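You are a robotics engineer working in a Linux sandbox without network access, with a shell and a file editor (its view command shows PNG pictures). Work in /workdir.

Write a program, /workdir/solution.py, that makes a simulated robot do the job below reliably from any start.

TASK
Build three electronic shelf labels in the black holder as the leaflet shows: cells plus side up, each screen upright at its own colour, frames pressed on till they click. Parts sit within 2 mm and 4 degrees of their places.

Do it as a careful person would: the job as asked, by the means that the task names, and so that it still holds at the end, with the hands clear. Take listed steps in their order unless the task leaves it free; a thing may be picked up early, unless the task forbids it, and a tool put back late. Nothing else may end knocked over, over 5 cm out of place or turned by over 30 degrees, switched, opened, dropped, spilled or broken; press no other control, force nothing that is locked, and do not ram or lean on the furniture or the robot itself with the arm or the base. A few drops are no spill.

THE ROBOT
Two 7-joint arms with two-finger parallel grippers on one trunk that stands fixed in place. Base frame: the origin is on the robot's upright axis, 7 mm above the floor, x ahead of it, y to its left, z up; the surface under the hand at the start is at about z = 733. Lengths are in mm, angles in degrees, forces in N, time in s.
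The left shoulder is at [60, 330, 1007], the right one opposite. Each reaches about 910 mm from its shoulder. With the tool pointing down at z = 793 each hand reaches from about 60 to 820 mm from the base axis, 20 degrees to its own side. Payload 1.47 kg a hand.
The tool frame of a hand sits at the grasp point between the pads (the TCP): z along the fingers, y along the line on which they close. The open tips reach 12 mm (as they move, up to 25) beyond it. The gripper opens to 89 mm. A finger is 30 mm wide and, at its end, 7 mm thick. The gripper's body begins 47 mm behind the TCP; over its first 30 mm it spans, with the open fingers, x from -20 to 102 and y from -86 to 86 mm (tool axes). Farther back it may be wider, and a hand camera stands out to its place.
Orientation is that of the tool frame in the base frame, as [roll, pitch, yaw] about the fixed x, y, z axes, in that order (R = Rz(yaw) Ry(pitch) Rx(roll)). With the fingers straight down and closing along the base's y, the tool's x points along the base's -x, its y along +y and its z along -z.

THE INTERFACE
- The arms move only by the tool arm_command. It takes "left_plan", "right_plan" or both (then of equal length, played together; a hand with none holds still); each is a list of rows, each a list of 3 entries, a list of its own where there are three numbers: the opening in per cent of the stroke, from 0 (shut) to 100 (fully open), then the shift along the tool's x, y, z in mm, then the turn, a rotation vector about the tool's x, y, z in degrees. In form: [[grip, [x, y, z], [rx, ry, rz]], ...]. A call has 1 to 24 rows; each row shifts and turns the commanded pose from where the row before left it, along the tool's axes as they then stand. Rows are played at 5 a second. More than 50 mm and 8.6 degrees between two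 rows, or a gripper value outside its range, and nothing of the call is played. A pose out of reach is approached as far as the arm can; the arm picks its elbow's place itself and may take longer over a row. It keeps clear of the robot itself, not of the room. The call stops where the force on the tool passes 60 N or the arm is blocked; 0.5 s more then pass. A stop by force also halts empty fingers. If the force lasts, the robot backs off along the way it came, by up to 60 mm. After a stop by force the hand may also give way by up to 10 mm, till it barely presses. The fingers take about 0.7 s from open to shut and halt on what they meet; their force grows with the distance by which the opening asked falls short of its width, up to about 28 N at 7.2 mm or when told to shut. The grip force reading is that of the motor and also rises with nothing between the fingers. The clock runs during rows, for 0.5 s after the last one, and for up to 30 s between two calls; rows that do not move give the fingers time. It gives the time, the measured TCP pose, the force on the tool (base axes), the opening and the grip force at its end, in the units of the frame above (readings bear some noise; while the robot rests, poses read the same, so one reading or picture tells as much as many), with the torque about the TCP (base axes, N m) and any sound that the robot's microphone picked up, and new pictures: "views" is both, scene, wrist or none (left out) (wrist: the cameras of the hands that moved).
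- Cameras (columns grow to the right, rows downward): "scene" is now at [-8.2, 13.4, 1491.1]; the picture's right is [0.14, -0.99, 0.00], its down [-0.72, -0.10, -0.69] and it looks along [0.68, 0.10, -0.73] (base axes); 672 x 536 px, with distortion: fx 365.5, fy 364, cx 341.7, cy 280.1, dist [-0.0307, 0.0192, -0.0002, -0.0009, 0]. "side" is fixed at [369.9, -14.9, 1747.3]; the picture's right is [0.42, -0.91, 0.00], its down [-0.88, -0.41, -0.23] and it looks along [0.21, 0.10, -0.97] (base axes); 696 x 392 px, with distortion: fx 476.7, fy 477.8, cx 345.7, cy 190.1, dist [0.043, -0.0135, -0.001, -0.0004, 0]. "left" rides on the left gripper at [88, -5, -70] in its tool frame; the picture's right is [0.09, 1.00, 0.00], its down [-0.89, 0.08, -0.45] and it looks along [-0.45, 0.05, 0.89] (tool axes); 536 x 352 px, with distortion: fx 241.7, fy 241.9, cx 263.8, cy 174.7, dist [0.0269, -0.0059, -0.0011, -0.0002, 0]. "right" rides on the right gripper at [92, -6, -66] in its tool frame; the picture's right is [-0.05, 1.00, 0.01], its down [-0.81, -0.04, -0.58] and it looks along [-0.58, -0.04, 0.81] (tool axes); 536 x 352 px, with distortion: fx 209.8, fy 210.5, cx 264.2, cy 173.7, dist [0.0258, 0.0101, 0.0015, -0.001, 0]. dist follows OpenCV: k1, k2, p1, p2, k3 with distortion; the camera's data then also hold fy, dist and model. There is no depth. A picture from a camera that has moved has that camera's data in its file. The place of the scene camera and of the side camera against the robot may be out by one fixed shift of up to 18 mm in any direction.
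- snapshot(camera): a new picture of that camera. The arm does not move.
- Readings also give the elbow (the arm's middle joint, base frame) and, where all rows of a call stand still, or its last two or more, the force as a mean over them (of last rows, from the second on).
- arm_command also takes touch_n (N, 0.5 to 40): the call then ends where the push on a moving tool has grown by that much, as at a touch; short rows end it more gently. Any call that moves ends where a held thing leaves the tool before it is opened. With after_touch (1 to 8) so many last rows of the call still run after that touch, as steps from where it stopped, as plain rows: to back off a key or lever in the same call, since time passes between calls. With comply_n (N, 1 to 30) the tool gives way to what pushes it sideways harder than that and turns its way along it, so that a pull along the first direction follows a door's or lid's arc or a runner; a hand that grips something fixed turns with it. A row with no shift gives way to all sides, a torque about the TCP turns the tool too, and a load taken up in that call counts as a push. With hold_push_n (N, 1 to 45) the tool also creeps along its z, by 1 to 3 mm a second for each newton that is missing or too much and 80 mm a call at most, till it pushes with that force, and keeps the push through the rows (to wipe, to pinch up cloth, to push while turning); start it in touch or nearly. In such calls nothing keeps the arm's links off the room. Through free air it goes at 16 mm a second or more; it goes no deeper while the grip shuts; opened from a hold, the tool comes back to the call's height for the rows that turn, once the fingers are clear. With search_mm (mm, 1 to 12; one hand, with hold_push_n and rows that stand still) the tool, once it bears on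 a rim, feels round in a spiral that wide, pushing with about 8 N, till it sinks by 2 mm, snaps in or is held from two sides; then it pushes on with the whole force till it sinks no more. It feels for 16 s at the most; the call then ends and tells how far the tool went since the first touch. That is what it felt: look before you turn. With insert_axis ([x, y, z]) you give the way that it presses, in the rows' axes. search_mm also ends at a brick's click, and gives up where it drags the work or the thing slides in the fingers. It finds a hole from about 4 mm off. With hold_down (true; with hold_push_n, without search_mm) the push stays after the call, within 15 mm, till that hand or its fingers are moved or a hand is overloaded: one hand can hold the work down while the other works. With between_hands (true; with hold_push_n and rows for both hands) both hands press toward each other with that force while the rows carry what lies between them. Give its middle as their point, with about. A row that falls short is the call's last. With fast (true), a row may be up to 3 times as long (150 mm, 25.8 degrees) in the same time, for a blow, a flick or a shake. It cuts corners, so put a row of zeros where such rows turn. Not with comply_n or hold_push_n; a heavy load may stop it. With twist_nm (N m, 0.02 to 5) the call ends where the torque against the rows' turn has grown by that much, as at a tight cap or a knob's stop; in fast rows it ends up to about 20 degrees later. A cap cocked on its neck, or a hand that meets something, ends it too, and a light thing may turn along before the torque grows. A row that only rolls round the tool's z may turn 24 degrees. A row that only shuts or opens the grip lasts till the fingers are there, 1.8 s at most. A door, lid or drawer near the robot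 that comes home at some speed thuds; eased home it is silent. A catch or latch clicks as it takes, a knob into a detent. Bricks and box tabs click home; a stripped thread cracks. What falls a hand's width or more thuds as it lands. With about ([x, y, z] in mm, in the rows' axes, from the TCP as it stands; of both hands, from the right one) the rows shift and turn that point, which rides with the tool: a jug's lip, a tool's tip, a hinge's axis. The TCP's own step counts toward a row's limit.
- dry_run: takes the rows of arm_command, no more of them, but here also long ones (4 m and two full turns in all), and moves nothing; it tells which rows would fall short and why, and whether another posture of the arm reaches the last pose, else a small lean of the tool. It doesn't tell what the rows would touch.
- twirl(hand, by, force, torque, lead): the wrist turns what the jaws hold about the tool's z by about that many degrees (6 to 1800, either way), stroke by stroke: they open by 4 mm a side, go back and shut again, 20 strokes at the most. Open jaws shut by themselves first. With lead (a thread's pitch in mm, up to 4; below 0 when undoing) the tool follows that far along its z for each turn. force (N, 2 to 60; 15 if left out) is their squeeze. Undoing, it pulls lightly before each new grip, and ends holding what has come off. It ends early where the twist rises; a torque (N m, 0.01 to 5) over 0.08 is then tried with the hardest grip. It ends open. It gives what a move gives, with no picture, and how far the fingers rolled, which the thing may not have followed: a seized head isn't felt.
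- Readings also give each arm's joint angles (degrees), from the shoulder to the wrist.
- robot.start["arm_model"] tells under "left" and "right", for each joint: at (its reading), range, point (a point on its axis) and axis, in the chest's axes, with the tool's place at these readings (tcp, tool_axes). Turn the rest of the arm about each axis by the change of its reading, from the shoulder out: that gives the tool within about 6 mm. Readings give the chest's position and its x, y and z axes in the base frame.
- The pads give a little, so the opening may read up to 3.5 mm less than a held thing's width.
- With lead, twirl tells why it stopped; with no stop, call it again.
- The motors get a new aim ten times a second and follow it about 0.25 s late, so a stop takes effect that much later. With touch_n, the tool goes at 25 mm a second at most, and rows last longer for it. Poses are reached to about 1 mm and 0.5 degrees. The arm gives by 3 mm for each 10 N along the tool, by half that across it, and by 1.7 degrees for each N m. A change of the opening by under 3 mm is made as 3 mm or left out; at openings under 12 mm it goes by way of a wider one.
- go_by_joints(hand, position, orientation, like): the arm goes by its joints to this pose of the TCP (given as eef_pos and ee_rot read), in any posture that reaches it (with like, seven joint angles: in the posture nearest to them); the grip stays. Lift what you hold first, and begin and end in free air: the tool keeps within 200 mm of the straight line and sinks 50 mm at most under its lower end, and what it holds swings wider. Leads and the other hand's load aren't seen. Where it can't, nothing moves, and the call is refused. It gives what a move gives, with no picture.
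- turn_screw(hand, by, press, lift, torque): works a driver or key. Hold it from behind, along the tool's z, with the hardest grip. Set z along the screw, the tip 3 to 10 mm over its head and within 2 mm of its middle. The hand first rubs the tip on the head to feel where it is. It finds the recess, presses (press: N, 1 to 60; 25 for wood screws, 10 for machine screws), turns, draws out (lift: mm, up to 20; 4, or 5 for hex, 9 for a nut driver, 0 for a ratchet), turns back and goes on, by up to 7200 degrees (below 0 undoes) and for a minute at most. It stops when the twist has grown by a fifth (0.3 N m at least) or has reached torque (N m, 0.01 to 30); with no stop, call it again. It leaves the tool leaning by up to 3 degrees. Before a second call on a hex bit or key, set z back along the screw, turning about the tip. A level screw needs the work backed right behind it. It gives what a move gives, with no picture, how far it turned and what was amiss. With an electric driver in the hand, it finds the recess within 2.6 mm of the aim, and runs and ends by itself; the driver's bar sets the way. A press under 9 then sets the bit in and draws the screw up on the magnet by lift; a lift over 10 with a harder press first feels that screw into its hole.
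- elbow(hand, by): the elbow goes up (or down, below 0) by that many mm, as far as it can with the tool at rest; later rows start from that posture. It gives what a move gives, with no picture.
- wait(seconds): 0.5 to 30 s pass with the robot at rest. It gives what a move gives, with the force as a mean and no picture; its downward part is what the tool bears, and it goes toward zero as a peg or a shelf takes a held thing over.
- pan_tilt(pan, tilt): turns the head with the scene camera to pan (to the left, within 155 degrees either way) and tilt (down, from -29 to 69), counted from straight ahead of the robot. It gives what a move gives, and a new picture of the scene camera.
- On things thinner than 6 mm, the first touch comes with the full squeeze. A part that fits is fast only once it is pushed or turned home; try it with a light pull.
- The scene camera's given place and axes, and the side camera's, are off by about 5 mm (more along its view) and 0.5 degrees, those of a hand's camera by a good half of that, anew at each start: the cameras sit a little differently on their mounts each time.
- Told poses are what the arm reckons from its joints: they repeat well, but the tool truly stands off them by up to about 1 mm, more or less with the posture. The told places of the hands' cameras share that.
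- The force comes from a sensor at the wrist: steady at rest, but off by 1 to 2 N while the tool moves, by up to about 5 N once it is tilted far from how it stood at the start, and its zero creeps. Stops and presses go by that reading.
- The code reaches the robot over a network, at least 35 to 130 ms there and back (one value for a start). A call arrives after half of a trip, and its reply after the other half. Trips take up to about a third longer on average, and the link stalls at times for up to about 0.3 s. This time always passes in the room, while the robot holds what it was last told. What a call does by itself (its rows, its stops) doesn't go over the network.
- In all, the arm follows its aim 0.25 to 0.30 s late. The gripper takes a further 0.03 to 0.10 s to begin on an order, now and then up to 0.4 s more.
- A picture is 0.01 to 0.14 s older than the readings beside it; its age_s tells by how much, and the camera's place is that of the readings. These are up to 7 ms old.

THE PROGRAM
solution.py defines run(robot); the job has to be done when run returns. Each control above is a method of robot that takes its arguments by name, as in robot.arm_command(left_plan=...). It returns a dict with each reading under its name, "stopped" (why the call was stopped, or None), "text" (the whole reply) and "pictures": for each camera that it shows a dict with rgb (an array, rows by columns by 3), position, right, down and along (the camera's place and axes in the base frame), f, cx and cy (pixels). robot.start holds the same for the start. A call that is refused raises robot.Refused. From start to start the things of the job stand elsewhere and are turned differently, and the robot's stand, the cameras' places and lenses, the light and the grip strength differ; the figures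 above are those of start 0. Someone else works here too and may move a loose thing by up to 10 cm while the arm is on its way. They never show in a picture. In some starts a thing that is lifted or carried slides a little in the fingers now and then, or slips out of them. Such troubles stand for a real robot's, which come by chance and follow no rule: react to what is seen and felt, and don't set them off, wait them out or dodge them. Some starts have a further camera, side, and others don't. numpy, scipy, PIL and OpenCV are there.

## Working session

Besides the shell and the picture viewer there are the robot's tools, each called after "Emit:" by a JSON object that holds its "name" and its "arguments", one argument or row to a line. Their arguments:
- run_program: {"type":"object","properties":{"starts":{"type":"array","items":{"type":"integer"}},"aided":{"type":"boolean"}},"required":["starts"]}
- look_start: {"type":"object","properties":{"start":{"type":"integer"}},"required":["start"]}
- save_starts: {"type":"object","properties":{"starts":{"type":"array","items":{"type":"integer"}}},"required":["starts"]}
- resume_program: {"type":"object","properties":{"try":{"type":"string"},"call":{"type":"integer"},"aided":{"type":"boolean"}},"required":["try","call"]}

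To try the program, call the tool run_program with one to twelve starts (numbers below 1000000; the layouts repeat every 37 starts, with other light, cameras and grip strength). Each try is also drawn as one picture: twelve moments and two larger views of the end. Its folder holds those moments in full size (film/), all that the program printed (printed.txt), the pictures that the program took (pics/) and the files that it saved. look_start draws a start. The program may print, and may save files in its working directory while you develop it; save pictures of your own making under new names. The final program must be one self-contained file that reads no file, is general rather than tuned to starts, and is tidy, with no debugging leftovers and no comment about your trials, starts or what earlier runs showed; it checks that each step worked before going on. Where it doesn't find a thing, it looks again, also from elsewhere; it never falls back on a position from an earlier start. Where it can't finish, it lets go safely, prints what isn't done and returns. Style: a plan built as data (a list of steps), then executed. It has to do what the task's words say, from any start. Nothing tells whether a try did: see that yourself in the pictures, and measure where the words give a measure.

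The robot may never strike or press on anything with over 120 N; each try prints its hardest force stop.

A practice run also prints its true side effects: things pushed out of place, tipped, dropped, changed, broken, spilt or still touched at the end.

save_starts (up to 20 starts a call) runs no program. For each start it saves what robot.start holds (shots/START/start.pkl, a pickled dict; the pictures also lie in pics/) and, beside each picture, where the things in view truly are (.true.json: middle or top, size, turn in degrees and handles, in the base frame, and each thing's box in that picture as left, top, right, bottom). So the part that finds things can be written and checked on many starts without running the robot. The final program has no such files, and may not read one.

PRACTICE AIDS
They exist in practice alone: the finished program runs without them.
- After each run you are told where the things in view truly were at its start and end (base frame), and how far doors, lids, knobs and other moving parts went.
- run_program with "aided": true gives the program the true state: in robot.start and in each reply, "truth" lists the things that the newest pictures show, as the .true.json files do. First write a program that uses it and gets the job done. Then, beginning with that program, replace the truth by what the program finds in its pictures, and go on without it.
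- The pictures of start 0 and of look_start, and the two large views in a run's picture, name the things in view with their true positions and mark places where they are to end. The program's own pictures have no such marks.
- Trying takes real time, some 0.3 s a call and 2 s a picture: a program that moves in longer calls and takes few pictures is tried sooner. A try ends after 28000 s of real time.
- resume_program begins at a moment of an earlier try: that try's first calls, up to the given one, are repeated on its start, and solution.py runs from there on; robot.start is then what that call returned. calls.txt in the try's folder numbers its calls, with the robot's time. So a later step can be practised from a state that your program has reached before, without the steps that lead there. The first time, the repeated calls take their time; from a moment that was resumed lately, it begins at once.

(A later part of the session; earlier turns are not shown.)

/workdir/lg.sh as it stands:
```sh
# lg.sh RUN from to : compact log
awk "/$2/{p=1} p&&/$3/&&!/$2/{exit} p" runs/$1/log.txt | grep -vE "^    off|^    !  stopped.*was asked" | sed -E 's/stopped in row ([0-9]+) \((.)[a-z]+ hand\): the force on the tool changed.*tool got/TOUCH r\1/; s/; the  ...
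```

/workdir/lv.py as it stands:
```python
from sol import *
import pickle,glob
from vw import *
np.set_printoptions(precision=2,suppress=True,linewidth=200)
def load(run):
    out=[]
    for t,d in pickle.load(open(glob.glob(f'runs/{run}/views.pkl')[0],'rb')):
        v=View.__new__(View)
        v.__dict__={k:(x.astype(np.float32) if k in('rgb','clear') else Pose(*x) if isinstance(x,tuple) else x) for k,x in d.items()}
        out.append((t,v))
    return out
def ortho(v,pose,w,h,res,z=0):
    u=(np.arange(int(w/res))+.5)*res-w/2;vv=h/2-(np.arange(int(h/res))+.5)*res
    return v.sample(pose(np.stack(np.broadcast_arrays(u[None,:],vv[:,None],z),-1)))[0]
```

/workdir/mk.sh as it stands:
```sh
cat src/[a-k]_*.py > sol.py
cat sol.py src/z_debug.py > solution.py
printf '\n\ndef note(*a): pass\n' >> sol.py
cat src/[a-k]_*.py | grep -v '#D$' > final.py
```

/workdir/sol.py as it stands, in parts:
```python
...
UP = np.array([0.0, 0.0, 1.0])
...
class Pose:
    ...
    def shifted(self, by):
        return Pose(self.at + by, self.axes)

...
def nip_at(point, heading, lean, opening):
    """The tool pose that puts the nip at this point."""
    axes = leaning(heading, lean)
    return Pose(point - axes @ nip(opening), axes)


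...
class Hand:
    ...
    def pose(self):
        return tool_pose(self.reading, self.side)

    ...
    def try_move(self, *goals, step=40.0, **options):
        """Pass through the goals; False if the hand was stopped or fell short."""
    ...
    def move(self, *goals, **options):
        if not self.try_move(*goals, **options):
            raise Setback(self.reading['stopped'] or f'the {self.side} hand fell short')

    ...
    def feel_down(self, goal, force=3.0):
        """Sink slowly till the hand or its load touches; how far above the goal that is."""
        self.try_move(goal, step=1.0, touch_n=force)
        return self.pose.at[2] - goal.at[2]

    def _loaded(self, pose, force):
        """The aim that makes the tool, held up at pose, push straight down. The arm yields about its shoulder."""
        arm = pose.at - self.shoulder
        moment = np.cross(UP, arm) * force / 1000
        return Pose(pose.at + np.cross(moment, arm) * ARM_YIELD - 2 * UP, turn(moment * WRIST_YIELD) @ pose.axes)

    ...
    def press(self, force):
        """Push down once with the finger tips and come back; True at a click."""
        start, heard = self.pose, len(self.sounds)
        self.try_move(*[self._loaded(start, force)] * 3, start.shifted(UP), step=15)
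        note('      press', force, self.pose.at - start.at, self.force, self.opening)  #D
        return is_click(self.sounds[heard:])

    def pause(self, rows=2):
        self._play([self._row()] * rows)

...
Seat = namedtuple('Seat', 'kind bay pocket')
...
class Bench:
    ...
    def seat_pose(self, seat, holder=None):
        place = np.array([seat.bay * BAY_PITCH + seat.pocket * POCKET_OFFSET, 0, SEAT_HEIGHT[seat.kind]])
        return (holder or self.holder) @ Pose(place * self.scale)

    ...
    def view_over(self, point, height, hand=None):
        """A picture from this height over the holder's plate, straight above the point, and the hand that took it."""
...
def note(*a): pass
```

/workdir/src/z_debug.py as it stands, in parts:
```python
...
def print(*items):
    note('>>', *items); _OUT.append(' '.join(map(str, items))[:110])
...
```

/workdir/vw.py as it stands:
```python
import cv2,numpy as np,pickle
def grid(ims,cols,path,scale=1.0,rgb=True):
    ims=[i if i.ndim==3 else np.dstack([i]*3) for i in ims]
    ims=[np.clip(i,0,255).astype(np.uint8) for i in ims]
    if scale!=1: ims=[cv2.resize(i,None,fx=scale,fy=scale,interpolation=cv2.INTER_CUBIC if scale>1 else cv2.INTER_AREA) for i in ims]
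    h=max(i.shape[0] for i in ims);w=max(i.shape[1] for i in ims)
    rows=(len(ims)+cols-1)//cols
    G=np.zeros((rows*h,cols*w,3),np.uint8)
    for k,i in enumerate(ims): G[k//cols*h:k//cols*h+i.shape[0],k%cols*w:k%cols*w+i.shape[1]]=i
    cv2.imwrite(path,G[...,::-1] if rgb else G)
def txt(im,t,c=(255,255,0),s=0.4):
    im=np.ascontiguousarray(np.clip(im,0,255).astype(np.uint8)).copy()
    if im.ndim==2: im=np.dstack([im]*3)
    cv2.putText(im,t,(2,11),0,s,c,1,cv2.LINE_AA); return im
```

Emit:
{"name": "run_program", "arguments": {
  "starts": [2,6,7,9]
}}

```text
start 2: the program ran to its end; ended at 1447 s after 984 calls; force stops 0; side effects: none; picture: runs/033_start2/film.png
truly, at the start (base frame, mm): label back shell middle [540.0, 317.0, 747.0], turned -79.0 degrees; coin cell middle [712.0, 330.0, 758.0], turned 62.0 degrees; coin cell middle [686.0, -124.0, 758.0], turned -70.0 degrees; white price screen middle [643.0, 196.0, 759.0], turned -115.0 degrees; label back shell middle [560.0, 209.0, 747.0], turned -75.0 degrees; coin cell middle [773.0, 324.0, 758.0], turned -101.0 degrees; coin cell middle [738.0, -130.0, 758.0], turned -107.0 degrees; yellow price screen middle [643.0, 3.0, 759.0], turned -68.0 degrees; label back shell middle [500.0, -22.0, 747.0], turned -78.0 degrees; coin cell middle [825.0, 319.0, 758.0], turned 97.0 degrees; coin cell middle [788.0, -130.0, 758.0], turned -79.0 degrees; red price screen middle [646.0, 100.0, 759.0], turned -84.0 degrees; label front frame middle [519.0, -162.0, 745.0], turned 124.0 degrees; label front frame middle [525.0, 78.0, 745.0], turned 77.0 degrees; label front frame middle [592.0, -149.0, 745.0], turned -71.0 degrees; thumb nut middle [610.0, -246.0, 747.0], turned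 -106.0 degrees
truly, at the end (base frame, mm): label back shell middle [748.0, 13.0, 755.0], turned -87.0 degrees; coin cell middle [749.0, -1.0, 756.0], turned 35.0 degrees; coin cell middle [737.0, 220.0, 756.0], turned -43.0 degrees; white price screen middle [737.0, 206.0, 761.0], turned -87.0 degrees; label back shell middle [743.0, 109.0, 755.0], turned -87.0 degrees; coin cell middle [739.0, 191.0, 756.0], turned -122.0 degrees; coin cell middle [748.0, 28.0, 756.0], turned -77.0 degrees; yellow price screen middle [743.0, 109.0, 761.0], turned -87.0 degrees; label back shell middle [738.0, 206.0, 755.0], turned -87.0 degrees; coin cell middle [743.0, 123.0, 756.0], turned 82.0 degrees; coin cell middle [744.0, 94.0, 756.0], turned -44.0 degrees; red price screen middle [749.0, 14.0, 761.0], turned -87.0 degrees; label front frame middle [743.0, 109.0, 762.0], turned 93.0 degrees; label front frame middle [738.0, 206.0, 762.0], turned 93.0 degrees; label front frame middle [748.0, 13.0, 762.0], turned -87.0 degrees; green header board middle [530.0, -355.0, 780.0], turned -80.0 degrees
fit a screen in label 1: the part is not in its seat
fit a screen in label 1: the part is not in its seat
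fit a screen in label 2: the part is not in its seat
press frame 1 home: the frame has left its seat
All three labels are built and their frames have clicked.

start 6: the program ran to its end; ended at 971 s after 672 calls; force stops 0; side effects: none; picture: runs/033_start6/film.png
truly, at the start (base frame, mm): label back shell middle [609.0, 78.0, 748.0], turned -85.0 degrees; coin cell middle [694.0, 58.0, 760.0], turned 112.0 degrees; coin cell middle [638.0, -363.0, 760.0], turned -91.0 degrees; white price screen middle [613.0, -246.0, 759.0], turned 60.0 degrees; label back shell middle [547.0, 5.0, 748.0], turned -97.0 degrees; coin cell middle [760.0, 63.0, 760.0], turned -87.0 degrees; coin cell middle [702.0, -365.0, 760.0], turned 87.0 degrees; yellow price screen middle [673.0, -42.0, 759.0], turned 72.0 degrees; label back shell middle [551.0, -98.0, 748.0], turned -86.0 degrees; coin cell middle [818.0, 56.0, 760.0], turned -100.0 degrees; coin cell middle [762.0, -369.0, 760.0], turned -96.0 degrees; red price screen middle [640.0, -142.0, 759.0], turned -101.0 degrees; label front frame middle [510.0, -236.0, 747.0], turned 137.0 degrees; label front frame middle [430.0, -330.0, 747.0], turned -3.0 degrees; label front frame middle [519.0, -389.0, 747.0], turned 95.0 degrees; green header board middle [409.0, -494.0, 780.0], turned -123.0 degrees
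truly, at the end (base frame, mm): label back shell middle [706.0, -254.0, 757.0], turned -105.0 degrees; coin cell middle [734.0, -147.0, 758.0], turned 85.0 degrees; coin cell middle [751.0, -81.0, 758.0], turned -62.0 degrees; white price screen middle [756.0, -67.0, 763.0], turned -104.0 degrees; label back shell middle [731.0, -161.0, 757.0], turned -105.0 degrees; coin cell middle [759.0, -54.0, 758.0], turned -113.0 degrees; coin cell middle [710.0, -240.0, 757.0], turned 108.0 degrees; yellow price screen middle [730.0, -161.0, 763.0], turned -105.0 degrees; label back shell middle [755.0, -68.0, 757.0], turned -105.0 degrees; coin cell middle [703.0, -268.0, 757.0], turned -139.0 degrees; coin cell middle [727.0, -175.0, 758.0], turned -78.0 degrees; red price screen middle [706.0, -254.0, 763.0], turned -105.0 degrees; label front frame middle [755.0, -68.0, 764.0], turned 76.0 degrees; label front frame middle [706.0, -254.0, 764.0], turned 76.0 degrees; label front frame middle [731.0, -161.0, 764.0], turned 75.0 degrees; green header board middle [409.0, -494.0, 780.0], turned -123.0 degrees
All three labels are built and their frames have clicked.

start 7: the program ran to its end; ended at 687 s after 483 calls; force stops 0; side effects: none; picture: runs/033_start7/film.png
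truly, at the start (base frame, mm): label back shell middle [428.0, 263.0, 753.0], turned -90.0 degrees; coin cell middle [561.0, 284.0, 765.0], turned -79.0 degrees; coin cell middle [716.0, -205.0, 765.0], turned -67.0 degrees; white price screen middle [527.0, 186.0, 766.0], turned -77.0 degrees; label back shell middle [448.0, 172.0, 753.0], turned -56.0 degrees; coin cell middle [613.0, 306.0, 765.0], turned 123.0 degrees; coin cell middle [771.0, -183.0, 765.0], turned 101.0 degrees; yellow price screen middle [593.0, 8.0, 766.0], turned -85.0 degrees; label back shell middle [478.0, 57.0, 753.0], turned -64.0 degrees; coin cell middle [666.0, 327.0, 765.0], turned -79.0 degrees; coin cell middle [826.0, -160.0, 765.0], turned -75.0 degrees; red price screen middle [566.0, 97.0, 766.0], turned -80.0 degrees; label front frame middle [573.0, -96.0, 752.0], turned 63.0 degrees; label front frame middle [517.0, -234.0, 752.0], turned 161.0 degrees; label front frame middle [611.0, -208.0, 752.0], turned -114.0 degrees; screen board middle [563.0, 100.0, 756.0], turned -70.0 degrees
truly, at the end (base frame, mm): label back shell middle [726.0, -13.0, 761.0], turned -81.0 degrees; coin cell middle [712.0, 87.0, 764.0], turned -109.0 degrees; coin cell middle [724.0, 1.0, 764.0], turned -37.0 degrees; white price screen middle [527.0, 186.0, 766.0], turned -77.0 degrees; label back shell middle [700.0, 161.0, 761.0], turned -81.0 degrees; coin cell middle [702.0, 147.0, 763.0], turned 90.0 degrees; coin cell middle [728.0, -26.0, 762.0], turned 125.0 degrees; yellow price screen middle [593.0, 8.0, 766.0], turned -85.0 degrees; label back shell middle [713.0, 74.0, 761.0], turned -82.0 degrees; coin cell middle [698.0, 174.0, 763.0], turned -109.0 degrees; coin cell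 middle [715.0, 60.0, 764.0], turned -54.0 degrees; red price screen middle [566.0, 97.0, 766.0], turned -80.0 degrees; label front frame middle [573.0, -96.0, 752.0], turned 63.0 degrees; label front frame middle [517.0, -234.0, 752.0], turned 161.0 degrees; label front frame middle [611.0, -208.0, 752.0], turned -114.0 degrees; green header board middle [541.0, -388.0, 790.0], turned -77.0 degrees
fit a screen in label 1: the fingers met something beside the part
fit a screen in label 1: the fingers met something beside the part
fit a screen in label 1: the fingers met something beside the part
fit a screen in label 1: the fingers met something beside the part
fit a screen in label 1: the fingers met something beside the part
fit a screen in label 1: the fingers met something beside the part
Not done: fit a screen in label 1; fit a screen in label 2; fit a screen in label 3; fit a frame in label 1; f

start 9: the program ran to its end; ended at 1969 s after 1307 calls; force stops 0; side effects: none; picture: runs/033_start9/film.png
truly, at the start (base frame, mm): label back shell middle [559.0, 21.0, 755.0], turned -111.0 degrees; coin cell middle [705.0, -89.0, 767.0], turned -127.0 degrees; coin cell middle [468.0, -468.0, 767.0], turned 83.0 degrees; white price screen middle [603.0, -103.0, 767.0], turned -129.0 degrees; label back shell middle [487.0, -57.0, 755.0], turned -100.0 degrees; coin cell middle [761.0, -109.0, 767.0], turned 78.0 degrees; coin cell middle [522.0, -475.0, 767.0], turned 66.0 degrees; yellow price screen middle [516.0, -278.0, 767.0], turned -129.0 degrees; label back shell middle [416.0, -246.0, 755.0], turned -79.0 degrees; coin cell middle [815.0, -131.0, 767.0], turned -112.0 degrees; coin cell middle [584.0, -479.0, 767.0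], turned -103.0 degrees; red price screen middle [565.0, -186.0, 767.0], turned -108.0 degrees; label front frame middle [334.0, -326.0, 754.0], turned 67.0 degrees; label front frame middle [274.0, -405.0, 754.0], turned 156.0 degrees; label front frame middle [439.0, -359.0, 754.0], turned -139.0 degrees; sign post middle [535.0, -564.0, 834.0], turned -79.0 degrees
truly, at the end (base frame, mm): label back shell middle [634.0, -294.0, 763.0], turned -122.0 degrees; coin cell middle [592.0, -361.0, 766.0], turned -149.0 degrees; coin cell middle [626.0, -306.0, 765.0], turned 108.0 degrees; white price screen middle [682.0, -215.0, 769.0], turned -121.0 degrees; label back shell middle [682.0, -215.0, 763.0], turned -122.0 degrees; coin cell middle [690.0, -203.0, 764.0], turned 50.0 degrees; yellow price screen middle [632.0, -293.0, 771.0], turned -121.0 degrees; label back shell middle [585.0, -373.0, 763.0], turned -121.0 degrees; coin cell middle [577.0, -385.0, 764.0], turned -131.0 degrees; coin cell middle [675.0, -227.0, 764.0], turned -81.0 degrees; red price screen middle [585.0, -374.0, 771.0], turned -121.0 degrees; label front frame middle [634.0, -294.0, 772.0], turned -122.0 degrees; label front frame middle [274.0, -405.0, 754.0], turned 156.0 degrees; label front frame middle [683.0, -215.0, 772.0], turned -122.0 degrees; sign post middle [444.0, -581.0, 834.0], turned -79.0 degrees; sign post middle [535.0, -564.0, 834.0], turned -79.0 degrees
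fit a frame in label 2: the part is not in its seat
fit a frame in label 3: the part is not in its seat
fit a frame in label 3: the part is not in its seat
fit a frame in label 3: the part is not in its seat
fit a frame in label 3: the part is not in its seat
fit a frame in label 3: the part is not in its seat
fit a frame in label 3: the part is not in its seat
Not done: fit a frame in label 3; press frame 1 home; press frame 2 home; press frame 3 home
```

```bash
cd /workdir && sh lg.sh 033_start2 "fit a screen in label 1" "fit a frame in label 1" 140 | grep -E "SEATED|>>|^fit|down|leg|LOST|view.*view_over" | head -70
```

```text
fit a screen in label 1 467.80
 leg left cost 0.72 lean 10.00 twist 12.98 [703.66 218.04 744.17] [736.94 206.1 763.4 ]
 leg left cost 0.75 lean 10.00 twist 21.40 [720.42 111.86 759.33] [736.94 206.1 763.4 ]
 leg left cost 0.72 lean 10.00 twist 11.11 [695.14 241.64 724.81] [736.94 206.1 763.4 ]
 leg left cost 0.73 lean 10.00 twist 16.24 [702.63 179.42 729.72] [736.94 206.1 763.4 ]
 leg left cost 0.72 lean 10.00 twist 12.18 [698.21 228.87 724.28] [736.94 206.1 763.4 ]
 leg left cost 0.72 lean 10.00 twist 12.92 [699.1 219.26 724.58] [736.94 206.1 763.4 ]
>> fit a screen in label 1: the part is not in its seat
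fit a screen in label 1 535.10
 leg left cost 0.73 lean 10.00 twist 16.27 [702.27 181.37 729.72] [736.94 206.1 763.4 ]
 leg left cost 0.72 lean 10.00 twist 12.32 [697.74 228.44 723.58] [736.94 206.1 763.4 ]
 leg left cost 0.72 lean 10.00 twist 13.18 [698.97 219.12 723.97] [736.94 206.1 763.4 ]
 leg left cost 0.73 lean 10.00 twist 16.09 [702.4 181.32 730.43] [736.94 206.1 763.4 ]
 leg left cost 0.72 lean 10.00 twist 12.24 [698.06 228.18 724.55] [736.94 206.1 763.4 ]
 leg left cost 0.73 lean 10.00 twist 15.59 [700.51 187.75 725.42] [736.94 206.1 763.4 ]
>> fit a screen in label 1: the part is not in its seat
fit a screen in label 1 607.90
 leg left cost 0.03 lean 20.00 twist -11.78 [641.58 196.1 760.86] [736.94 206.1 763.4 ]
 SEATED cell 0.94 [0.34 0.19 -0.2 ] [0. 0. 0.]
 SEATED cell 0.96 [0.5 1. 1.95] [0. 0. -0.]
 down [0.47 -0.39 1.71] [1.2 0.5 0.7]
 [view 85] view_over 635.30
 NOT SEATED screen 0.83 [0.5 1.39 2.57] [0. 0. -0.66]
 leg left cost 0.73 lean 10.00 twist 15.86 [700.56 185.22 724.14] [736.94 206.1 763.4 ]
 [view 88] view_over 653.80
 NOT SEATED screen 0.85 [0.49 1.58 3.15] [0. 0. -0.4]
 leg left cost 0.72 lean 10.00 twist 13.18 [738.22 206.11 765.54] [736.94 206.1 763.4 ]
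 SEATED cell 0.93 [0.41 0.16 -0.67] [0. 0. 0.]
 SEATED cell 0.95 [0.65 0.75 1.47] [0. 0. -0.]
 down [-0.37 -0.35 2.55] [1.3 0.6 0.6]
 [view 93] view_over 689.50
 SEATED screen 0.77 [1.07 0.14 2.02] [0. 0. 0.21]
fit a screen in label 2 696.10
 leg left cost 1.15 lean 10.00 twist 21.47 [705.27 115.06 727.35] [742.35 109.44 763.4 ]
 leg left cost 1.16 lean 10.00 twist 24.59 [707.57 76.58 727.81] [742.35 109.44 763.4 ]
 leg left cost 1.15 lean 10.00 twist 20.36 [704.41 132.03 727.24] [742.35 109.44 763.4 ]
 leg left cost 1.16 lean 10.00 twist 23.83 [707.1 83.88 727.28] [742.35 109.44 763.4 ]
 leg left cost 1.15 lean 10.00 twist 20.40 [704.52 130.74 727.39] [742.35 109.44 763.4 ]
 leg left cost 1.16 lean 10.00 twist 23.25 [706.73 91.94 727.51] [742.35 109.44 763.4 ]
>> fit a screen in label 2: the part is not in its seat
fit a screen in label 2 777.90
 leg left cost 0.25 lean 20.00 twist 50.81 [642.84 3.72 758.59] [742.35 109.44 763.4 ]
 SEATED cell 0.93 [0.14 0.98 -0.54] [0. 0. -0.]
 SEATED cell 0.95 [0.15 0.71 1.14] [0. 0. -0.]
 down [0.08 0.58 1.02] [1.3 1. 1.1]
 [view 107] view_over 807.00
 NOT SEATED screen 0.81 [0.38 1.41 3.62] [0. 0. -0.2]
 leg left cost 1.15 lean 10.00 twist 20.69 [703.59 127.41 722.62] [742.35 109.44 763.4 ]
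 [view 110] view_over 828.80
 NOT SEATED screen 0.81 [0.16 1.48 4.13] [0. 0. -0.11]
 leg left cost 1.16 lean 10.00 twist 23.64 [705.76 88.74 722.88] [742.35 109.44 763.4 ]
 leg left cost 1.15 lean 10.00 twist 20.62 [703.52 127.3 722.61] [742.35 109.44 763.4 ]
 [view 115] view_over 861.10
 SEATED screen 0.82 [0.24 1.35 2.22] [0. 0. 0.08]
fit a screen in label 3 866.00
 leg left cost 3.84 lean 20.00 twist 28.78 [710.91 17.12 726.92] [747.76 12.78 763.4 ]
 leg left cost 4.01 lean 20.00 twist 30.91 [713.62 -17.99 730.65] [747.76 12.78 763.4 ]
 leg left cost 3.83 lean 20.00 twist 28.00 [713.12 29.05 727.27] [747.76 12.78 763.4 ]
 leg left cost 0.40 lean 25.00 twist 27.20 [645.23 101.01 760.72] [747.76 12.78 763.4 ]
 SEATED cell 0.95 [-0.2 1.06 1.3 ] [0. 0. -0.]
 SEATED cell 0.95 [0.01 1.14 0.44] [0. 0. -0.]
 down [0.43 -0.18 1.13] [1.4 0.7 1.4]
 [view 124] view_over 935.60
 NOT SEATED screen 0.84 [-0.3 1.22 3.26] [0. 0. 0.01]
 [view 125] view_over 938.40
 NOT SEATED screen 0.83 [-0.35 1.18 3.06] [0. 0. 0.21]
 leg left cost 4.67 lean 25.00 twist 27.89 [748.55 13.51 766.48] [747.76 12.78 763.4 ]
 SEATED cell 0.95 [0.03 1.09 1.25] [0. 0. -0.]
 SEATED cell 0.95 [0.18 1.08 0.74] [0. 0. -0.]
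 down [0.22 -0.01 1.27] [0.8 1.1 1.2]
```

```bash
cd /workdir && sh lg.sh 033_start7 "fit a screen in label 1" "fit a frame in label 1" 140 | head -40;  grep SEATED runs/033_start7/log.txt
```

```text
fit a screen in label 1 445.70
 leg left cost 0.09 lean 0.00 twist 22.93 [672.16 171.29 748.42] [699.15 160.89 768.96]
 [view 64] pick 450.30
 confirm 0.50 [2.55 4.26 11.35] h 4.34 0.00
 leg left cost 0.10 lean 0.00 twist 24.75 [677.05 145.34 745.79] [699.15 160.89 768.96]
 [view 65] pick 461.10
 confirm 0.58 [-0.07 3.45 13.74] h 4.10 0.00
 leg left cost 0.10 lean 0.00 twist 25.92 [666.87 139.08 738.97] [699.15 160.89 768.96]
 [view 66] pick 470.40
 confirm 0.86 [-0.68 0.53 -2.12] h -18.58 7.23
 [view 67] pick 475.10
 confirm 0.43 [-0.21 0.78 -1.11] h -19.69 0.00
 leg left cost 0.10 lean 0.00 twist 24.64 [671.77 151.48 754.35] [699.15 160.89 768.96]
 [view 68] pick 486.90
 confirm 0.82 [0.37 -1.94 -1.9 ] h -2.98 17.25
 [view 69] pick 490.50
 confirm 0.78 [0.77 -1.36 -1.13] h -4.11 0.00
>> fit a screen in label 1: the fingers met something beside the part
fit a screen in label 1 495.90
 leg left cost 0.10 lean 0.00 twist 25.12 [668.67 149.87 751.32] [699.15 160.89 768.96]
 [view 70] pick 500.50
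 confirm 0.82 [-0.58 1.38 1.46] h -2.65 17.71
 [view 71] pick 504.50
 confirm 0.79 [-0.03 0.61 0.14] h -2.51 0.00
>> fit a screen in label 1: the fingers met something beside the part
fit a screen in label 1 510.10
 leg left cost 11.73 lean 20.00 twist -65.02 [670.55 150.76 752.92] [477.99 56.08 752.65]
 [view 72] pick 515.40
 confirm 0.83 [-2.52 0.68 -20.48] h -22.99 16.84
 [view 73] pick 519.30
 confirm 0.76 [3.47 -0.33 -1.41] h -24.40 0.00
>> fit a screen in label 1: the fingers met something beside the part
fit a screen in label 1 525.00
 leg left cost 0.10 lean 0.00 twist 24.83 [671.03 149.88 731.03] [699.15 160.89 768.96]
 [view 74] pick 529.50
 confirm 0.43 [-1.36 0.8 8.53] h -15.86 0.00
 leg left cost 0.42 lean 0.00 twist 31.22 [685.92 66.93 755.88] [699.15 160.89 768.96]
 [view 75] pick 540.60
 confirm 0.69 [4.02 -8.7 -18.55] h -18.09 0.00
 leg left cost 2.08 lean 15.00 twist 35.04 [708.45 1.3 785.22] [699.15 160.89 768.96]
  SEATED shell 0.97 [ 0.55  0.43 -0.17] [-0.02  0.12 -0.09]
  SEATED shell 0.94 [ 0.33  0.57 -0.06] [-0.35 -0.27 -0.12]
  SEATED shell 0.92 [-0.32  0.26 -0.31] [ 0.04 -0.38 -0.08]
  SEATED cell 0.96 [ 0.77  0.01 -0.96] [0. 0. 0.]
  SEATED cell 0.97 [ 0.73 -0.02 -0.13] [0. 0. 0.]
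  SEATED cell 0.97 [0.57 1.12 2.15] [ 0.  0. -0.]
  SEATED cell 0.96 [0.75 0.86 1.77] [ 0.  0. -0.]
  SEATED cell 0.97 [-0.67  0.64  1.54] [ 0.  0. -0.]
  SEATED cell 0.95 [-0.44  0.59 -0.61] [0. 0. 0.]
```

```bash
cd /workdir && grep -E "SEATED|>>|  down" runs/033_start9/log.txt | cut -c1-100 | head -60
```

```text
  down [0.28 0.15 0.33] [ 0.6 -0.5  1.1]
  SEATED shell 0.97 [-0.25  0.13  0.08] [-0.12 -0.19  0.  ]
  down [0.55 0.3  0.69] [ 0.4 -0.6  1.5]
  SEATED shell 0.97 [-0.45  0.43  0.32] [-0.32 -0.67  0.1 ]
  down [ 0.34 -0.51  3.13] [ 0.8 -0.7  1.4]
  SEATED shell 0.97 [ 0.08  0.13 -0.07] [-0.77 -0.29  0.  ]
  SEATED cell 0.97 [-0.26  0.33  0.22] [ 0.  0. -0.]
  SEATED cell 0.98 [-0.27  0.23  0.11] [ 0.  0. -0.]
  SEATED cell 0.95 [-0.87  0.22 -0.25] [0. 0. 0.]
  SEATED cell 0.96 [-0.49  0.24  0.94] [ 0.  0. -0.]
  SEATED cell 0.98 [0.38 0.32 1.46] [ 0.  0. -0.]
  SEATED cell 0.96 [ 0.5   0.13 -0.25] [0. 0. 0.]
>> fit a screen in label 1: the fingers met something beside the part
  SEATED cell 0.96 [-0.41  0.18  0.46] [ 0.  0. -0.]
  SEATED cell 0.97 [-0.3  -0.05  0.96] [ 0.  0. -0.]
  down [-0.1   0.76  0.67] [1.2 0.1 1.4]
  NOT SEATED screen 0.78 [-0.18  0.02  4.06] [0.   0.   0.06]
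  NOT SEATED screen 0.77 [-0.18  0.02  3.73] [ 0.    0.   -0.05]
  SEATED cell 0.96 [-0.41  0.36  0.99] [ 0.  0. -0.]
  SEATED cell 0.96 [-0.45  0.39  1.85] [ 0.  0. -0.]
  down [0.52 0.05 0.41] [0.2 0.2 1.2]
  NOT SEATED screen 0.81 [0.04 1.28 3.55] [0.   0.   0.04]
>> fit a screen in label 1: the part is not in its seat
  NOT SEATED screen 0.82 [0.01 1.3  3.93] [0.   0.   0.08]
  SEATED cell 0.95 [0.59 1.23 1.05] [ 0.  0. -0.]
  SEATED cell 0.95 [0.59 0.95 1.37] [ 0.  0. -0.]
  down [ 0.04  0.29 -0.36] [-0.2  0.   0.7]
  NOT SEATED screen 0.76 [0.58 1.02 2.85] [ 0.  0. -0.]
  NOT SEATED screen 0.75 [0.68 1.01 2.91] [ 0.  0. -0.]
  SEATED cell 0.96 [0.45 1.24 0.9 ] [ 0.  0. -0.]
  SEATED cell 0.95 [0.5  0.88 1.08] [ 0.  0. -0.]
  down [ 0.32 -0.12 -0.65] [ 0.  -0.1  1. ]
  NOT SEATED screen 0.77 [0.38 1.1  2.52] [ 0.    0.   -0.15]
>> fit a screen in label 1: the part is not in its seat
  SEATED screen 0.76 [0.11 1.04 0.13] [ 0.    0.   -0.03]
  SEATED cell 0.95 [-0.97  0.16 -0.69] [0. 0. 0.]
  SEATED cell 0.96 [-0.33  0.05  0.33] [ 0.  0. -0.]
  down [ 0.73 -0.07  1.57] [0.5 0.  1.8]
  NOT SEATED screen 0.81 [-0.26  1.25  3.82] [0.   0.   0.22]
  NOT SEATED screen 0.82 [-0.25  1.25  3.9 ] [0.   0.   0.21]
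  SEATED cell 0.94 [-0.86 -0.13 -0.85] [0. 0. 0.]
  SEATED cell 0.95 [-0.03 -0.17  0.25] [0. 0. 0.]
  down [-0.06  0.24  2.53] [-0.3 -0.1  0.8]
  SEATED screen 0.84 [-0.25 -0.95  2.16] [0.   0.   0.17]
>> fit a screen in label 3: the part is not in its seat
  SEATED cell 0.97 [0.47 0.18 1.29] [ 0.  0. -0.]
  SEATED cell 0.96 [ 0.75 -0.07 -0.41] [0. 0. 0.]
  down [0.33 0.   1.59] [ 0.5 -0.3  1.4]
  SEATED screen 0.77 [0.29 0.83 1.38] [0.   0.   0.33]
  SEATED screen 0.86 [-0.07  0.66 -0.83] [ 0.    0.   -0.14]
  down [0.26 0.11 2.21] [0.8 0.1 1.6]
  SEATED frame 0.88 [0.36 1.42 1.15] [-0.39  0.08 -0.08]
>> fit a frame in label 2: the part is not in its seat
  SEATED screen 0.93 [-0.22 -1.08  1.84] [0.   0.   0.25]
  down [ 0.44 -0.1   1.39] [ 0.6 -0.2  1.5]
  SEATED frame 0.86 [-0.34  1.33  1.71] [-1.64  0.25 -0.12]
>> fit a frame in label 3: the part is not in its seat
>> fit a frame in label 3: the part is not in its seat
>> fit a frame in label 3: the part is not in its seat
>> fit a frame in label 3: the part is not in its seat
```

```bash
cd /workdir && cat show.py; grep -nE "view.*view_over|SEATED" runs/033_start7/log.txt | sed -n 1,40p; ls runs/033_start7 runs/033_start7/film
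```

```text
"show.py RUN i j k ... : crops around the seat"
from lv import *
import sys
V=load(sys.argv[1]);ims=[]
for i in map(int,sys.argv[2:]):
    t,v=V[i];c=v.ctx;H=Pose(*c['holder']);k=c.get('scale',1);s=c['seat']
    p=H((s[1]*BAY_PITCH*k,0,14));u,w=v.project(p);r=55/v.pixel_size(p)
    z=440/(2*r);M=np.array([[z,0,220-z*u],[0,z,160-z*w]])
    ims.append(txt(cv2.warpAffine(v.rgb,M,(440,300),flags=cv2.INTER_CUBIC),f'{i} {t} {s}'))
grid(ims,3,'v/a.png')
25:  [view 14] view_over 95.10
26:  [view 15] view_over 98.10
27:  [view 16] view_over 100.90
29:  [view 17] view_over 110.10
30:  [view 18] view_over 113.00
47:  [view 23] view_over 153.10
48:  SEATED shell 0.97 [ 0.55  0.43 -0.17] [-0.02  0.12 -0.09]
63:  [view 28] view_over 197.30
64:  SEATED shell 0.94 [ 0.33  0.57 -0.06] [-0.35 -0.27 -0.12]
79:  [view 33] view_over 239.60
80:  SEATED shell 0.92 [-0.32  0.26 -0.31] [ 0.04 -0.38 -0.08]
95:  [view 38] view_over 273.20
96:  SEATED cell 0.96 [ 0.77  0.01 -0.96] [0. 0. 0.]
111:  [view 43] view_over 304.40
112:  SEATED cell 0.97 [ 0.73 -0.02 -0.13] [0. 0. 0.]
126:  [view 48] view_over 341.00
127:  SEATED cell 0.97 [0.57 1.12 2.15] [ 0.  0. -0.]
141:  [view 53] view_over 373.80
142:  SEATED cell 0.96 [0.75 0.86 1.77] [ 0.  0. -0.]
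155:  [view 58] view_over 409.80
156:  SEATED cell 0.97 [-0.67  0.64  1.54] [ 0.  0. -0.]
169:  [view 63] view_over 441.50
170:  SEATED cell 0.95 [-0.44  0.59 -0.61] [0. 0. 0.]
runs/033_start7:
calls.txt
film
film.png
log.txt
pics
printed.txt
solution.py
views.pkl

runs/033_start7/film:
00_0s.png
01_26s.png
02_59s.png
03_87s.png
04_116s.png
05_166s.png
06_209s.png
07_292s.png
08_364s.png
09_450s.png
10_622s.png
11_687s.png
```

```bash
cd /workdir && python show.py 033_start7 23 43 53 63 49 59 && sh lg.sh 033_start7 "fit a cell in label 2" "fit a cell in label 3" 140 | head -18
```

```text
fit a cell in label 2 310.00
 leg left cost 0.23 lean 20.00 twist 44.69 [561.81 282.49 767.13] [710.24 86.75 763.77]
 [view 44] pick 315.70
 confirm 0.99 [0.03 -0.31 0.36] h 12.06 0.00
 [view 45] pick 318.90
 confirm 0.97 [-0.34 -0.61 -0.11] h 11.95 0.00
 grip -0.30 [0. -0.1 0.3] depth 6.81
 [view 46] place 327.30
 in hand 0.97 [0.87 0.07 0.02] [0. 0. 0.]
 holder 0.87 [0.3 -0.29 0.02] shell 0.92 [0.33 0.59 0.02] -0.09
 [view 47] hover 330.70
 in hand 0.97 [0.14 0.34 -0.24] [0. 0. 0.]
 [view 48] view_over 341.00
 SEATED cell 0.97 [0.57 1.12 2.15] [0. 0. -0.]
fit a cell in label 2 346.40
 leg right cost 1.19 lean 30.00 twist -27.35 [825.62 -159.13 766.73] [714.15 60.54 763.77]
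 [view 49] pick 351.80
 confirm 0.95 [0.15 0.11 -0.53] h 10.77 0.00
```

View /workdir/v/a.png

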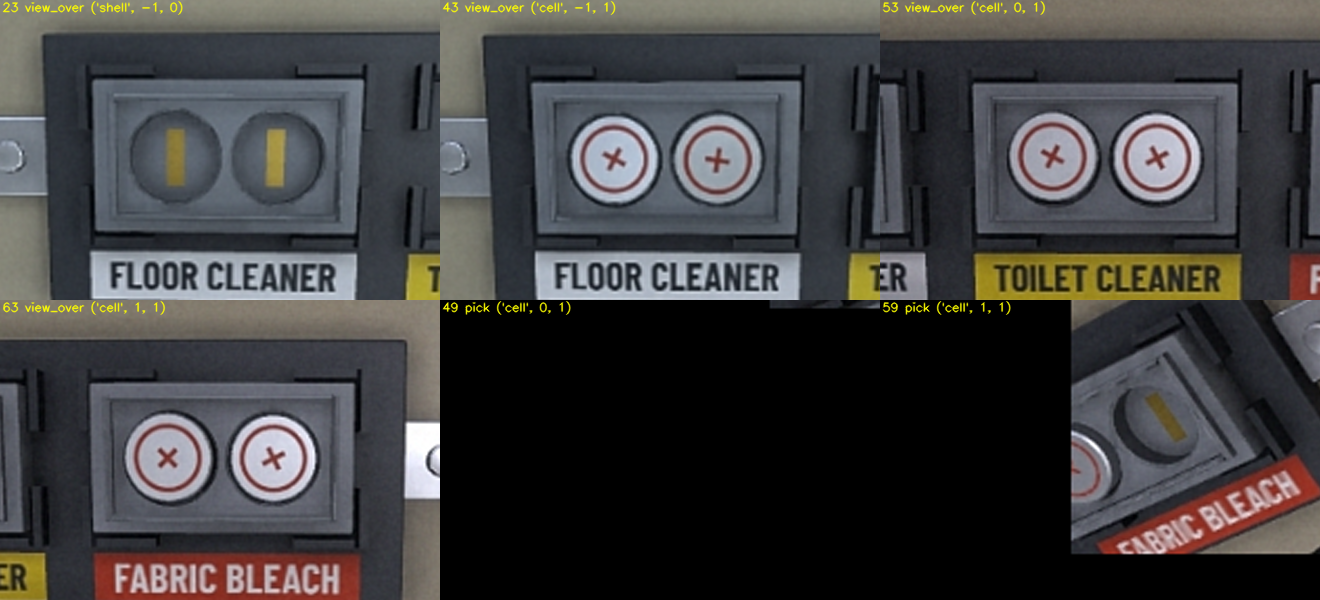

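```bash
cd /workdir && cat lv.py mkexp.py exp/lib6.py; ls exp; python - <<'E'
import json,glob
f=sorted(glob.glob('shots/7/pics/*right*.true.json'))[0]
print(json.dumps(json.load(open(f)))[:700])
E
grep -nE "44[0-9]\.[0-9]" runs/033_start7/calls.txt | cut -c1-100
```

```text
from sol import *
import pickle,glob
from vw import *
np.set_printoptions(precision=2,suppress=True,linewidth=200)
def load(run):
    out=[]
    for t,d in pickle.load(open(glob.glob(f'runs/{run}/views.pkl')[0],'rb')):
        v=View.__new__(View)
        v.__dict__={k:(x.astype(np.float32) if k in('rgb','clear') else Pose(*x) if isinstance(x,tuple) else x) for k,x in d.items()}
        out.append((t,v))
    return out
def ortho(v,pose,w,h,res,z=0):
    u=(np.arange(int(w/res))+.5)*res-w/2;vv=h/2-(np.arange(int(h/res))+.5)*res
    return v.sample(pose(np.stack(np.broadcast_arrays(u[None,:],vv[:,None],z),-1)))[0]
"usage: mkexp.py RUN file.py : solution.py = program + state of RUN + experiment(builder)"
import sys,re,os,pickle,numpy as np
run,f=sys.argv[1:3]
os.system('sh mk.sh')
log=open(f'runs/{run}/log.txt').read()
num=lambda t:[float(x) for x in t.split()]
cal={}
for m in re.finditer(r'^cal (\w+) \d+ touch \S+ \[(.*?)\] \[(.*?)\] (\S+) (\S+)',log,re.M):
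    cal[m[1]]=(num(m[2]),num(m[3]),float(m[4]),float(m[5])/100)
src=open('solution.py').read()
src+=f'''
CAL={cal}
def restore(robot):
    st=robot.start
    st.setdefault('chest position',[0,0,1007.1]);st.setdefault('chest axes',np.eye(3).tolist())
    st['arm_model']={{s:{{'point':[[60,y,0]]}} for s,y in(('left',330),('right',-330))}}
    st['pictures']={{s:{{'position':tool_pose(st,s)((90,-5,-68))}} for s in('left','right')}}
    b=Builder(robot)
    for h in b.hands:
        if h.side in CAL: h.holder=Pose(CAL[h.side][1],spin(CAL[h.side][2]));h.mount=np.array(CAL[h.side][0]);b.ready.append(h)
    c=list(CAL.values())
    b.holder=Pose(np.mean([x[1] for x in c],0),spin(np.mean([x[2] for x in c])));b.scale=np.mean([x[3] for x in c])
    b.colours={{-1:'white',0:'yellow',1:'red'}}
    return b
'''+open(f).read()+'''
def _run(robot): experiment(restore(robot))
'''
open('solution.py','w').write(src)
def tr(hand,near,names=('frame','screen','shell','cell'),r=25):
    T=hand.robot.snapshot(camera=hand.side).get('truth') or []
    note('     T',[(t['name'].split()[-1],t['centre'],t.get('tilt')) for t in T if 'centre' in t and apart(t['centre'],near)<r and any(n in t['name'] for n in names)])
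def state(hand,start,tag):
    note('  ',tag,hand.pose(nip(hand.opening))-start,hand.force,hand.opening,hand.reading[hand.side+'_finger_force'])
def goto(b,hand,bay,lean,swing,opening,x=0,y=0):
    seat=b.seat_pose(Seat('frame',bay,0),hand.holder);ahead=b.holder.yaw+90+swing
    g=nip_at(seat((x,y,0))-(15*toward(ahead) if lean<3 else 0),ahead,lean,opening)
    hand.asked_opening=opening
    hand.move(g.shifted(20*UP),g.shifted(8*UP));hand.settle(g.shifted(8*UP),.4)
    note('TOP',hand.side,bay,lean,swing,opening,x,y,hand.feel_down(g.shifted(-3*UP),2)-3,hand.opening)
    return seat
def hp(hand,F,seat=None,rows=8):
    start=hand.pose;n0=start(nip(hand.opening));h0=len(hand.sounds)
    arm=start.at-hand.shoulder;d=np.cross(np.cross(UP,arm),arm)@start.axes;d/=np.linalg.norm(d)
    for f in F:
        ok=hand._play([hand._row()]*rows,hold_push_n=f,insert_axis=d.tolist())
        state(hand,n0,'hp %d'%f)
        if seat and ok: tr(hand,seat.at,('frame',))
        if not ok or is_click(hand.sounds[h0:]): break
    for _ in range(8):
        if hand.force[2]>4: hand._play([hand._row((-0.45*hand.force[2]*d).tolist())])
    hand.aim=hand.pose
    hand.try_move(hand.aim.shifted(2*UP))
    if hand.opening>5: hand.set_opening(hand.opening+25)
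    hand.try_move(start.shifted(15*UP))
def arc(hand,F,step=12):
    start=hand.pose;n0=start(nip(hand.opening));h0=len(hand.sounds)
    arm=start.at-hand.shoulder;axis=np.cross(UP,arm)/1000
    for f in F:
        goal=Pose(start.at+np.cross(axis,arm)*f/500*(1.08,1.08,1)-2*UP,turn(axis*f/9.5)@start.axes)
        ok=hand._play(hand._rows([goal],step))
        if ok: hand.aim=goal
        state(hand,n0,'arc %d %s'%(f,turn_vector(hand.pose.axes@start.axes.T)[:2].round(1)))
        if not ok or is_click(hand.sounds[h0:]): break
    if ok: hand.try_move(start,step=15)
    hand.try_move(start.shifted(2*UP))
    if hand.opening>5: hand.set_opening(hand.opening+25)
    hand.try_move(start.shifted(15*UP))
lib4.py
lib6.py
p1.py
p2.py
p3.py
p4.py
p5.py
p6.py
p7.py
p8.py
x30.py
x31.py
x32.py
x33.py
{"time_s": 0.0, "things": [{"name": "label back shell", "centre": [428.0, 263.0, 753.0], "size": [69.0, 39.0, 11.0], "yaw": -90.0, "tilt": 0, "foot_top_z": [748.0, 759.0], "box": [512, 56, 545, 93]}, {"name": "coin cell", "centre": [561.0, 284.0, 765.0], "size": [23.0, 23.0, 5.0], "yaw": -79.0, "tilt": 0, "foot_top_z": [763.0, 768.0], "box": [514, 170, 533, 186]}, {"name": "coin cell", "centre": [716.0, -205.0, 765.0], "size": [23.0, 23.0, 5.0], "yaw": -67.0, "tilt": 0, "foot_top_z": [763.0, 768.0], "box": [173, 254, 187, 265]}, {"name": "white price screen", "centre": [527.0, 186.0, 766.0], "size": [56.0, 28.0, 5.0], "yaw": -77.0, "tilt": 0, "foot_top_z": [764.0, 768.0], "box": [441, 141, 4
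334:334 440.7 s arm_command
335:335 441.5 s arm_command
336:336 441.5 s snapshot
337:337 445.7 s arm_command
338:338 445.8 s dry_run
339:339 449.5 s arm_command
```

```bash
cd /workdir && cat > exp/c1.py <<'E'
def trc(hand,tag):
    T=hand.robot.snapshot(camera='scene').get('truth') or []
    T2=hand.robot.snapshot(camera=hand.side).get('truth') or []
    S={tuple(t['centre']):t.get('tilt') for t in T+T2 if 'cell' in t['name'] and 'centre' in t and 'board' not in t['name']}
    note('     T',tag,[(int(c[1]),int(c[2]),k) for c,k in sorted(S.items(),key=lambda x:-x[0][1])])
def experiment(b):
    hand=b.hands[0]
    b.view_over(b.holder.at,200,hand);trc(hand,'start')
    for bay,pk in ((-1,1),(0,-1),(0,1),(1,-1)):
        seat=b.seat_pose(Seat('cell',bay,pk),hand.holder)
        tool=nip_at(seat.at,hand.holder.yaw+90,30,0)
        hand.asked_opening=0
        hand.move(tool.shifted(30*UP),tool.shifted(8*UP));hand.pause()
        g=hand.feel_down(tool.shifted(-3*UP),2)-3
        note('cell',bay,pk,'gap',g,hand.force);trc(hand,'touched')
        for f in (6,12):
            s=hand.pose
            hand.try_move(hand._loaded(s,f),step=5);note('  f',f,hand.pose.at-tool.at,hand.force);
            hand.try_move(s.shifted(UP),step=5);trc(hand,'pressed')
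        hand.move(tool.shifted(8*UP))
        g=hand.feel_down(tool.shifted(-3*UP),2)-3
        note('   gap after',g)
        hand.move(tool.shifted(30*UP))
    b.view_over(b.holder.at,200,hand);trc(hand,'end')
E
python mkexp.py 033_start7 exp/c1.py
```

```text
(no output)
```

Emit:
{"name": "resume_program", "arguments": {
  "try": "033_start7",
  "call": 337,
  "aided": true
}}

```text
start 7: the program ran to its end; ended at 460 s after 19 calls; force stops 0; side effects: el cell is still touched; picture: runs/034_start7/film.png
truly, at the start (base frame, mm): label back shell middle [428.0, 263.0, 753.0], turned -90.0 degrees; coin cell middle [561.0, 284.0, 765.0], turned -79.0 degrees; coin cell middle [716.0, -205.0, 765.0], turned -67.0 degrees; white price screen middle [527.0, 186.0, 766.0], turned -77.0 degrees; label back shell middle [448.0, 172.0, 753.0], turned -56.0 degrees; coin cell middle [613.0, 306.0, 765.0], turned 123.0 degrees; coin cell middle [771.0, -183.0, 765.0], turned 101.0 degrees; yellow price screen middle [593.0, 8.0, 766.0], turned -85.0 degrees; label back shell middle [478.0, 57.0, 753.0], turned -64.0 degrees; coin cell middle [666.0, 327.0, 765.0], turned -79.0 degrees; coin cell middle [826.0, -160.0, 765.0], turned -75.0 degrees; red price screen middle [566.0, 97.0, 766.0], turned -80.0 degrees; label front frame middle [573.0, -96.0, 752.0], turned 63.0 degrees; label front frame middle [517.0, -234.0, 752.0], turned 161.0 degrees; label front frame middle [611.0, -208.0, 752.0], turned -114.0 degrees; screen board middle [563.0, 100.0, 756.0], turned -70.0 degrees
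truly, at the end (base frame, mm): label back shell middle [726.0, -13.0, 761.0], turned -81.0 degrees; coin cell middle [712.0, 87.0, 764.0], turned -109.0 degrees; coin cell middle [724.0, 1.0, 764.0], turned -37.0 degrees; white price screen middle [527.0, 186.0, 766.0], turned -77.0 degrees; label back shell middle [699.0, 161.0, 761.0], turned -81.0 degrees; coin cell middle [701.0, 148.0, 761.0], turned 90.0 degrees; coin cell middle [728.0, -26.0, 762.0], turned 125.0 degrees; yellow price screen middle [593.0, 8.0, 766.0], turned -85.0 degrees; label back shell middle [713.0, 74.0, 761.0], turned -81.0 degrees; coin cell middle [697.0, 174.0, 763.0], turned -109.0 degrees; coin cell middle [715.0, 60.0, 764.0], turned -54.0 degrees; red price screen middle [566.0, 97.0, 766.0], turned -80.0 degrees; label front frame middle [573.0, -96.0, 752.0], turned 63.0 degrees; label front frame middle [517.0, -234.0, 752.0], turned 161.0 degrees; label front frame middle [611.0, -208.0, 752.0], turned -114.0 degrees; screen board middle [563.0, 100.0, 756.0], turned -70.0 degrees
CRASH ~~^^^^^^^^^^^^^^^^
  File "solution.py", line 1366, in experiment
    hand.move(tool.shifted(8*UP))
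    ~~~~~~~~~^^^^^^^^^^^^^^^^^^^^
  File "solution.py", line 583, in move
    raise Setback(self.reading['stopped'] or f'the {self.side} hand fell short')
<run_path>.Setback: the left hand fell short
```

```bash
cd /workdir && sh lg.sh $(ls -t runs | head -1) "view" "zzz" 170
```

```text
 [view 0] view_over 450.50
 T start [(174, 763, 8), (147, 763, 5), (87, 764, 2), (60, 764, 1), (1, 764, 0), (-26, 762, 0)]
cell -1 1 gap 0.94 [-0.3 -0.1 0. ]
 T touched [(174, 763, 8), (147, 763, 5), (87, 764, 2), (60, 764, 1), (1, 764, 0), (-26, 762, 0)]
 f 6 [0.24 0.28 -0.36] [-0.2 0.4 6.2]
 T pressed [(174, 763, 8), (148, 761, 3), (87, 764, 2), (60, 764, 1), (1, 764, 0), (-26, 762, 0)]
 f 12 [-0.06 0.18 -1.16] [0.8 0.4 16.9]
 T pressed [(174, 763, 8), (148, 761, 0), (87, 764, 2), (60, 764, 1), (1, 764, 0), (-26, 762, 0)]
Traceback (most recent call last):
 File "solution.py", line 1327, in run
 _run(robot)
 ~~~~^^^^^^^
 File "solution.py", line 1372, in _run
 def _run(robot): experiment(restore(robot))
 ~~~~~~~~~~^^^^^^^^^^^^^^^^
 File "solution.py", line 1366, in experiment
 hand.move(tool.shifted(8*UP))
 ~~~~~~~~~^^^^^^^^^^^^^^^^^^^^
 File "solution.py", line 583, in move
 raise Setback(self.reading['stopped'] or f'the {self.side} hand fell short')
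<run_path>.Setback: the left hand fell short
```

```bash
cd /workdir && python - <<'E'
s=open('exp/c1.py').read()
i=s.index("        for f in (6,12):");j=s.index("        hand.move(tool.shifted(30*UP))\n    b.view")
s=s[:i]+'''        for f in (4,8,14,20):
            hand.press(f);trc(hand,'pressed')
            hand.move(tool.shifted(5*UP))
            g=hand.feel_down(tool.shifted(-5*UP),2)-5
            note('   gap after',g,hand.opening)
'''+s[j:]
s=s.replace("((-1,1),(0,-1),(0,1),(1,-1))","((-1,-1),(0,-1),(0,1),(1,-1),(1,1))")
open('exp/c1.py','w').write(s)
E
python mkexp.py 033_start7 exp/c1.py
```

```text
(no output)
```

Emit:
{"name": "resume_program", "arguments": {
  "try": "033_start7",
  "call": 337,
  "aided": true
}}

```text
start 7: the program ran to its end; ended at 583 s after 140 calls; force stops 0; side effects: none; picture: runs/035_start7/film.png
truly, at the start (base frame, mm): label back shell middle [428.0, 263.0, 753.0], turned -90.0 degrees; coin cell middle [561.0, 284.0, 765.0], turned -79.0 degrees; coin cell middle [716.0, -205.0, 765.0], turned -67.0 degrees; white price screen middle [527.0, 186.0, 766.0], turned -77.0 degrees; label back shell middle [448.0, 172.0, 753.0], turned -56.0 degrees; coin cell middle [613.0, 306.0, 765.0], turned 123.0 degrees; coin cell middle [771.0, -183.0, 765.0], turned 101.0 degrees; yellow price screen middle [593.0, 8.0, 766.0], turned -85.0 degrees; label back shell middle [478.0, 57.0, 753.0], turned -64.0 degrees; coin cell middle [666.0, 327.0, 765.0], turned -79.0 degrees; coin cell middle [826.0, -160.0, 765.0], turned -75.0 degrees; red price screen middle [566.0, 97.0, 766.0], turned -80.0 degrees; label front frame middle [573.0, -96.0, 752.0], turned 63.0 degrees; label front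 frame middle [517.0, -234.0, 752.0], turned 161.0 degrees; label front frame middle [611.0, -208.0, 752.0], turned -114.0 degrees; screen board middle [563.0, 100.0, 756.0], turned -70.0 degrees
truly, at the end (base frame, mm): label back shell middle [726.0, -13.0, 761.0], turned -81.0 degrees; coin cell middle [711.0, 87.0, 761.0], turned -109.0 degrees; coin cell middle [724.0, 0.0, 761.0], turned -37.0 degrees; white price screen middle [527.0, 186.0, 766.0], turned -77.0 degrees; label back shell middle [699.0, 161.0, 761.0], turned -81.0 degrees; coin cell middle [701.0, 147.0, 763.0], turned 90.0 degrees; coin cell middle [728.0, -27.0, 761.0], turned 125.0 degrees; yellow price screen middle [593.0, 8.0, 766.0], turned -85.0 degrees; label back shell middle [713.0, 74.0, 761.0], turned -81.0 degrees; coin cell middle [697.0, 174.0, 761.0], turned -109.0 degrees; coin cell middle [715.0, 60.0, 761.0], turned -54.0 degrees; red price screen middle [566.0, 97.0, 766.0], turned -80.0 degrees; label front frame middle [573.0, -96.0, 752.0], turned 63.0 degrees; label front frame middle [517.0, -234.0, 752.0], turned 161.0 degrees; label front frame middle [611.0, -208.0, 752.0], turned -114.0 degrees; screen board middle [563.0, 100.0, 756.0], turned -70.0 degrees
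```

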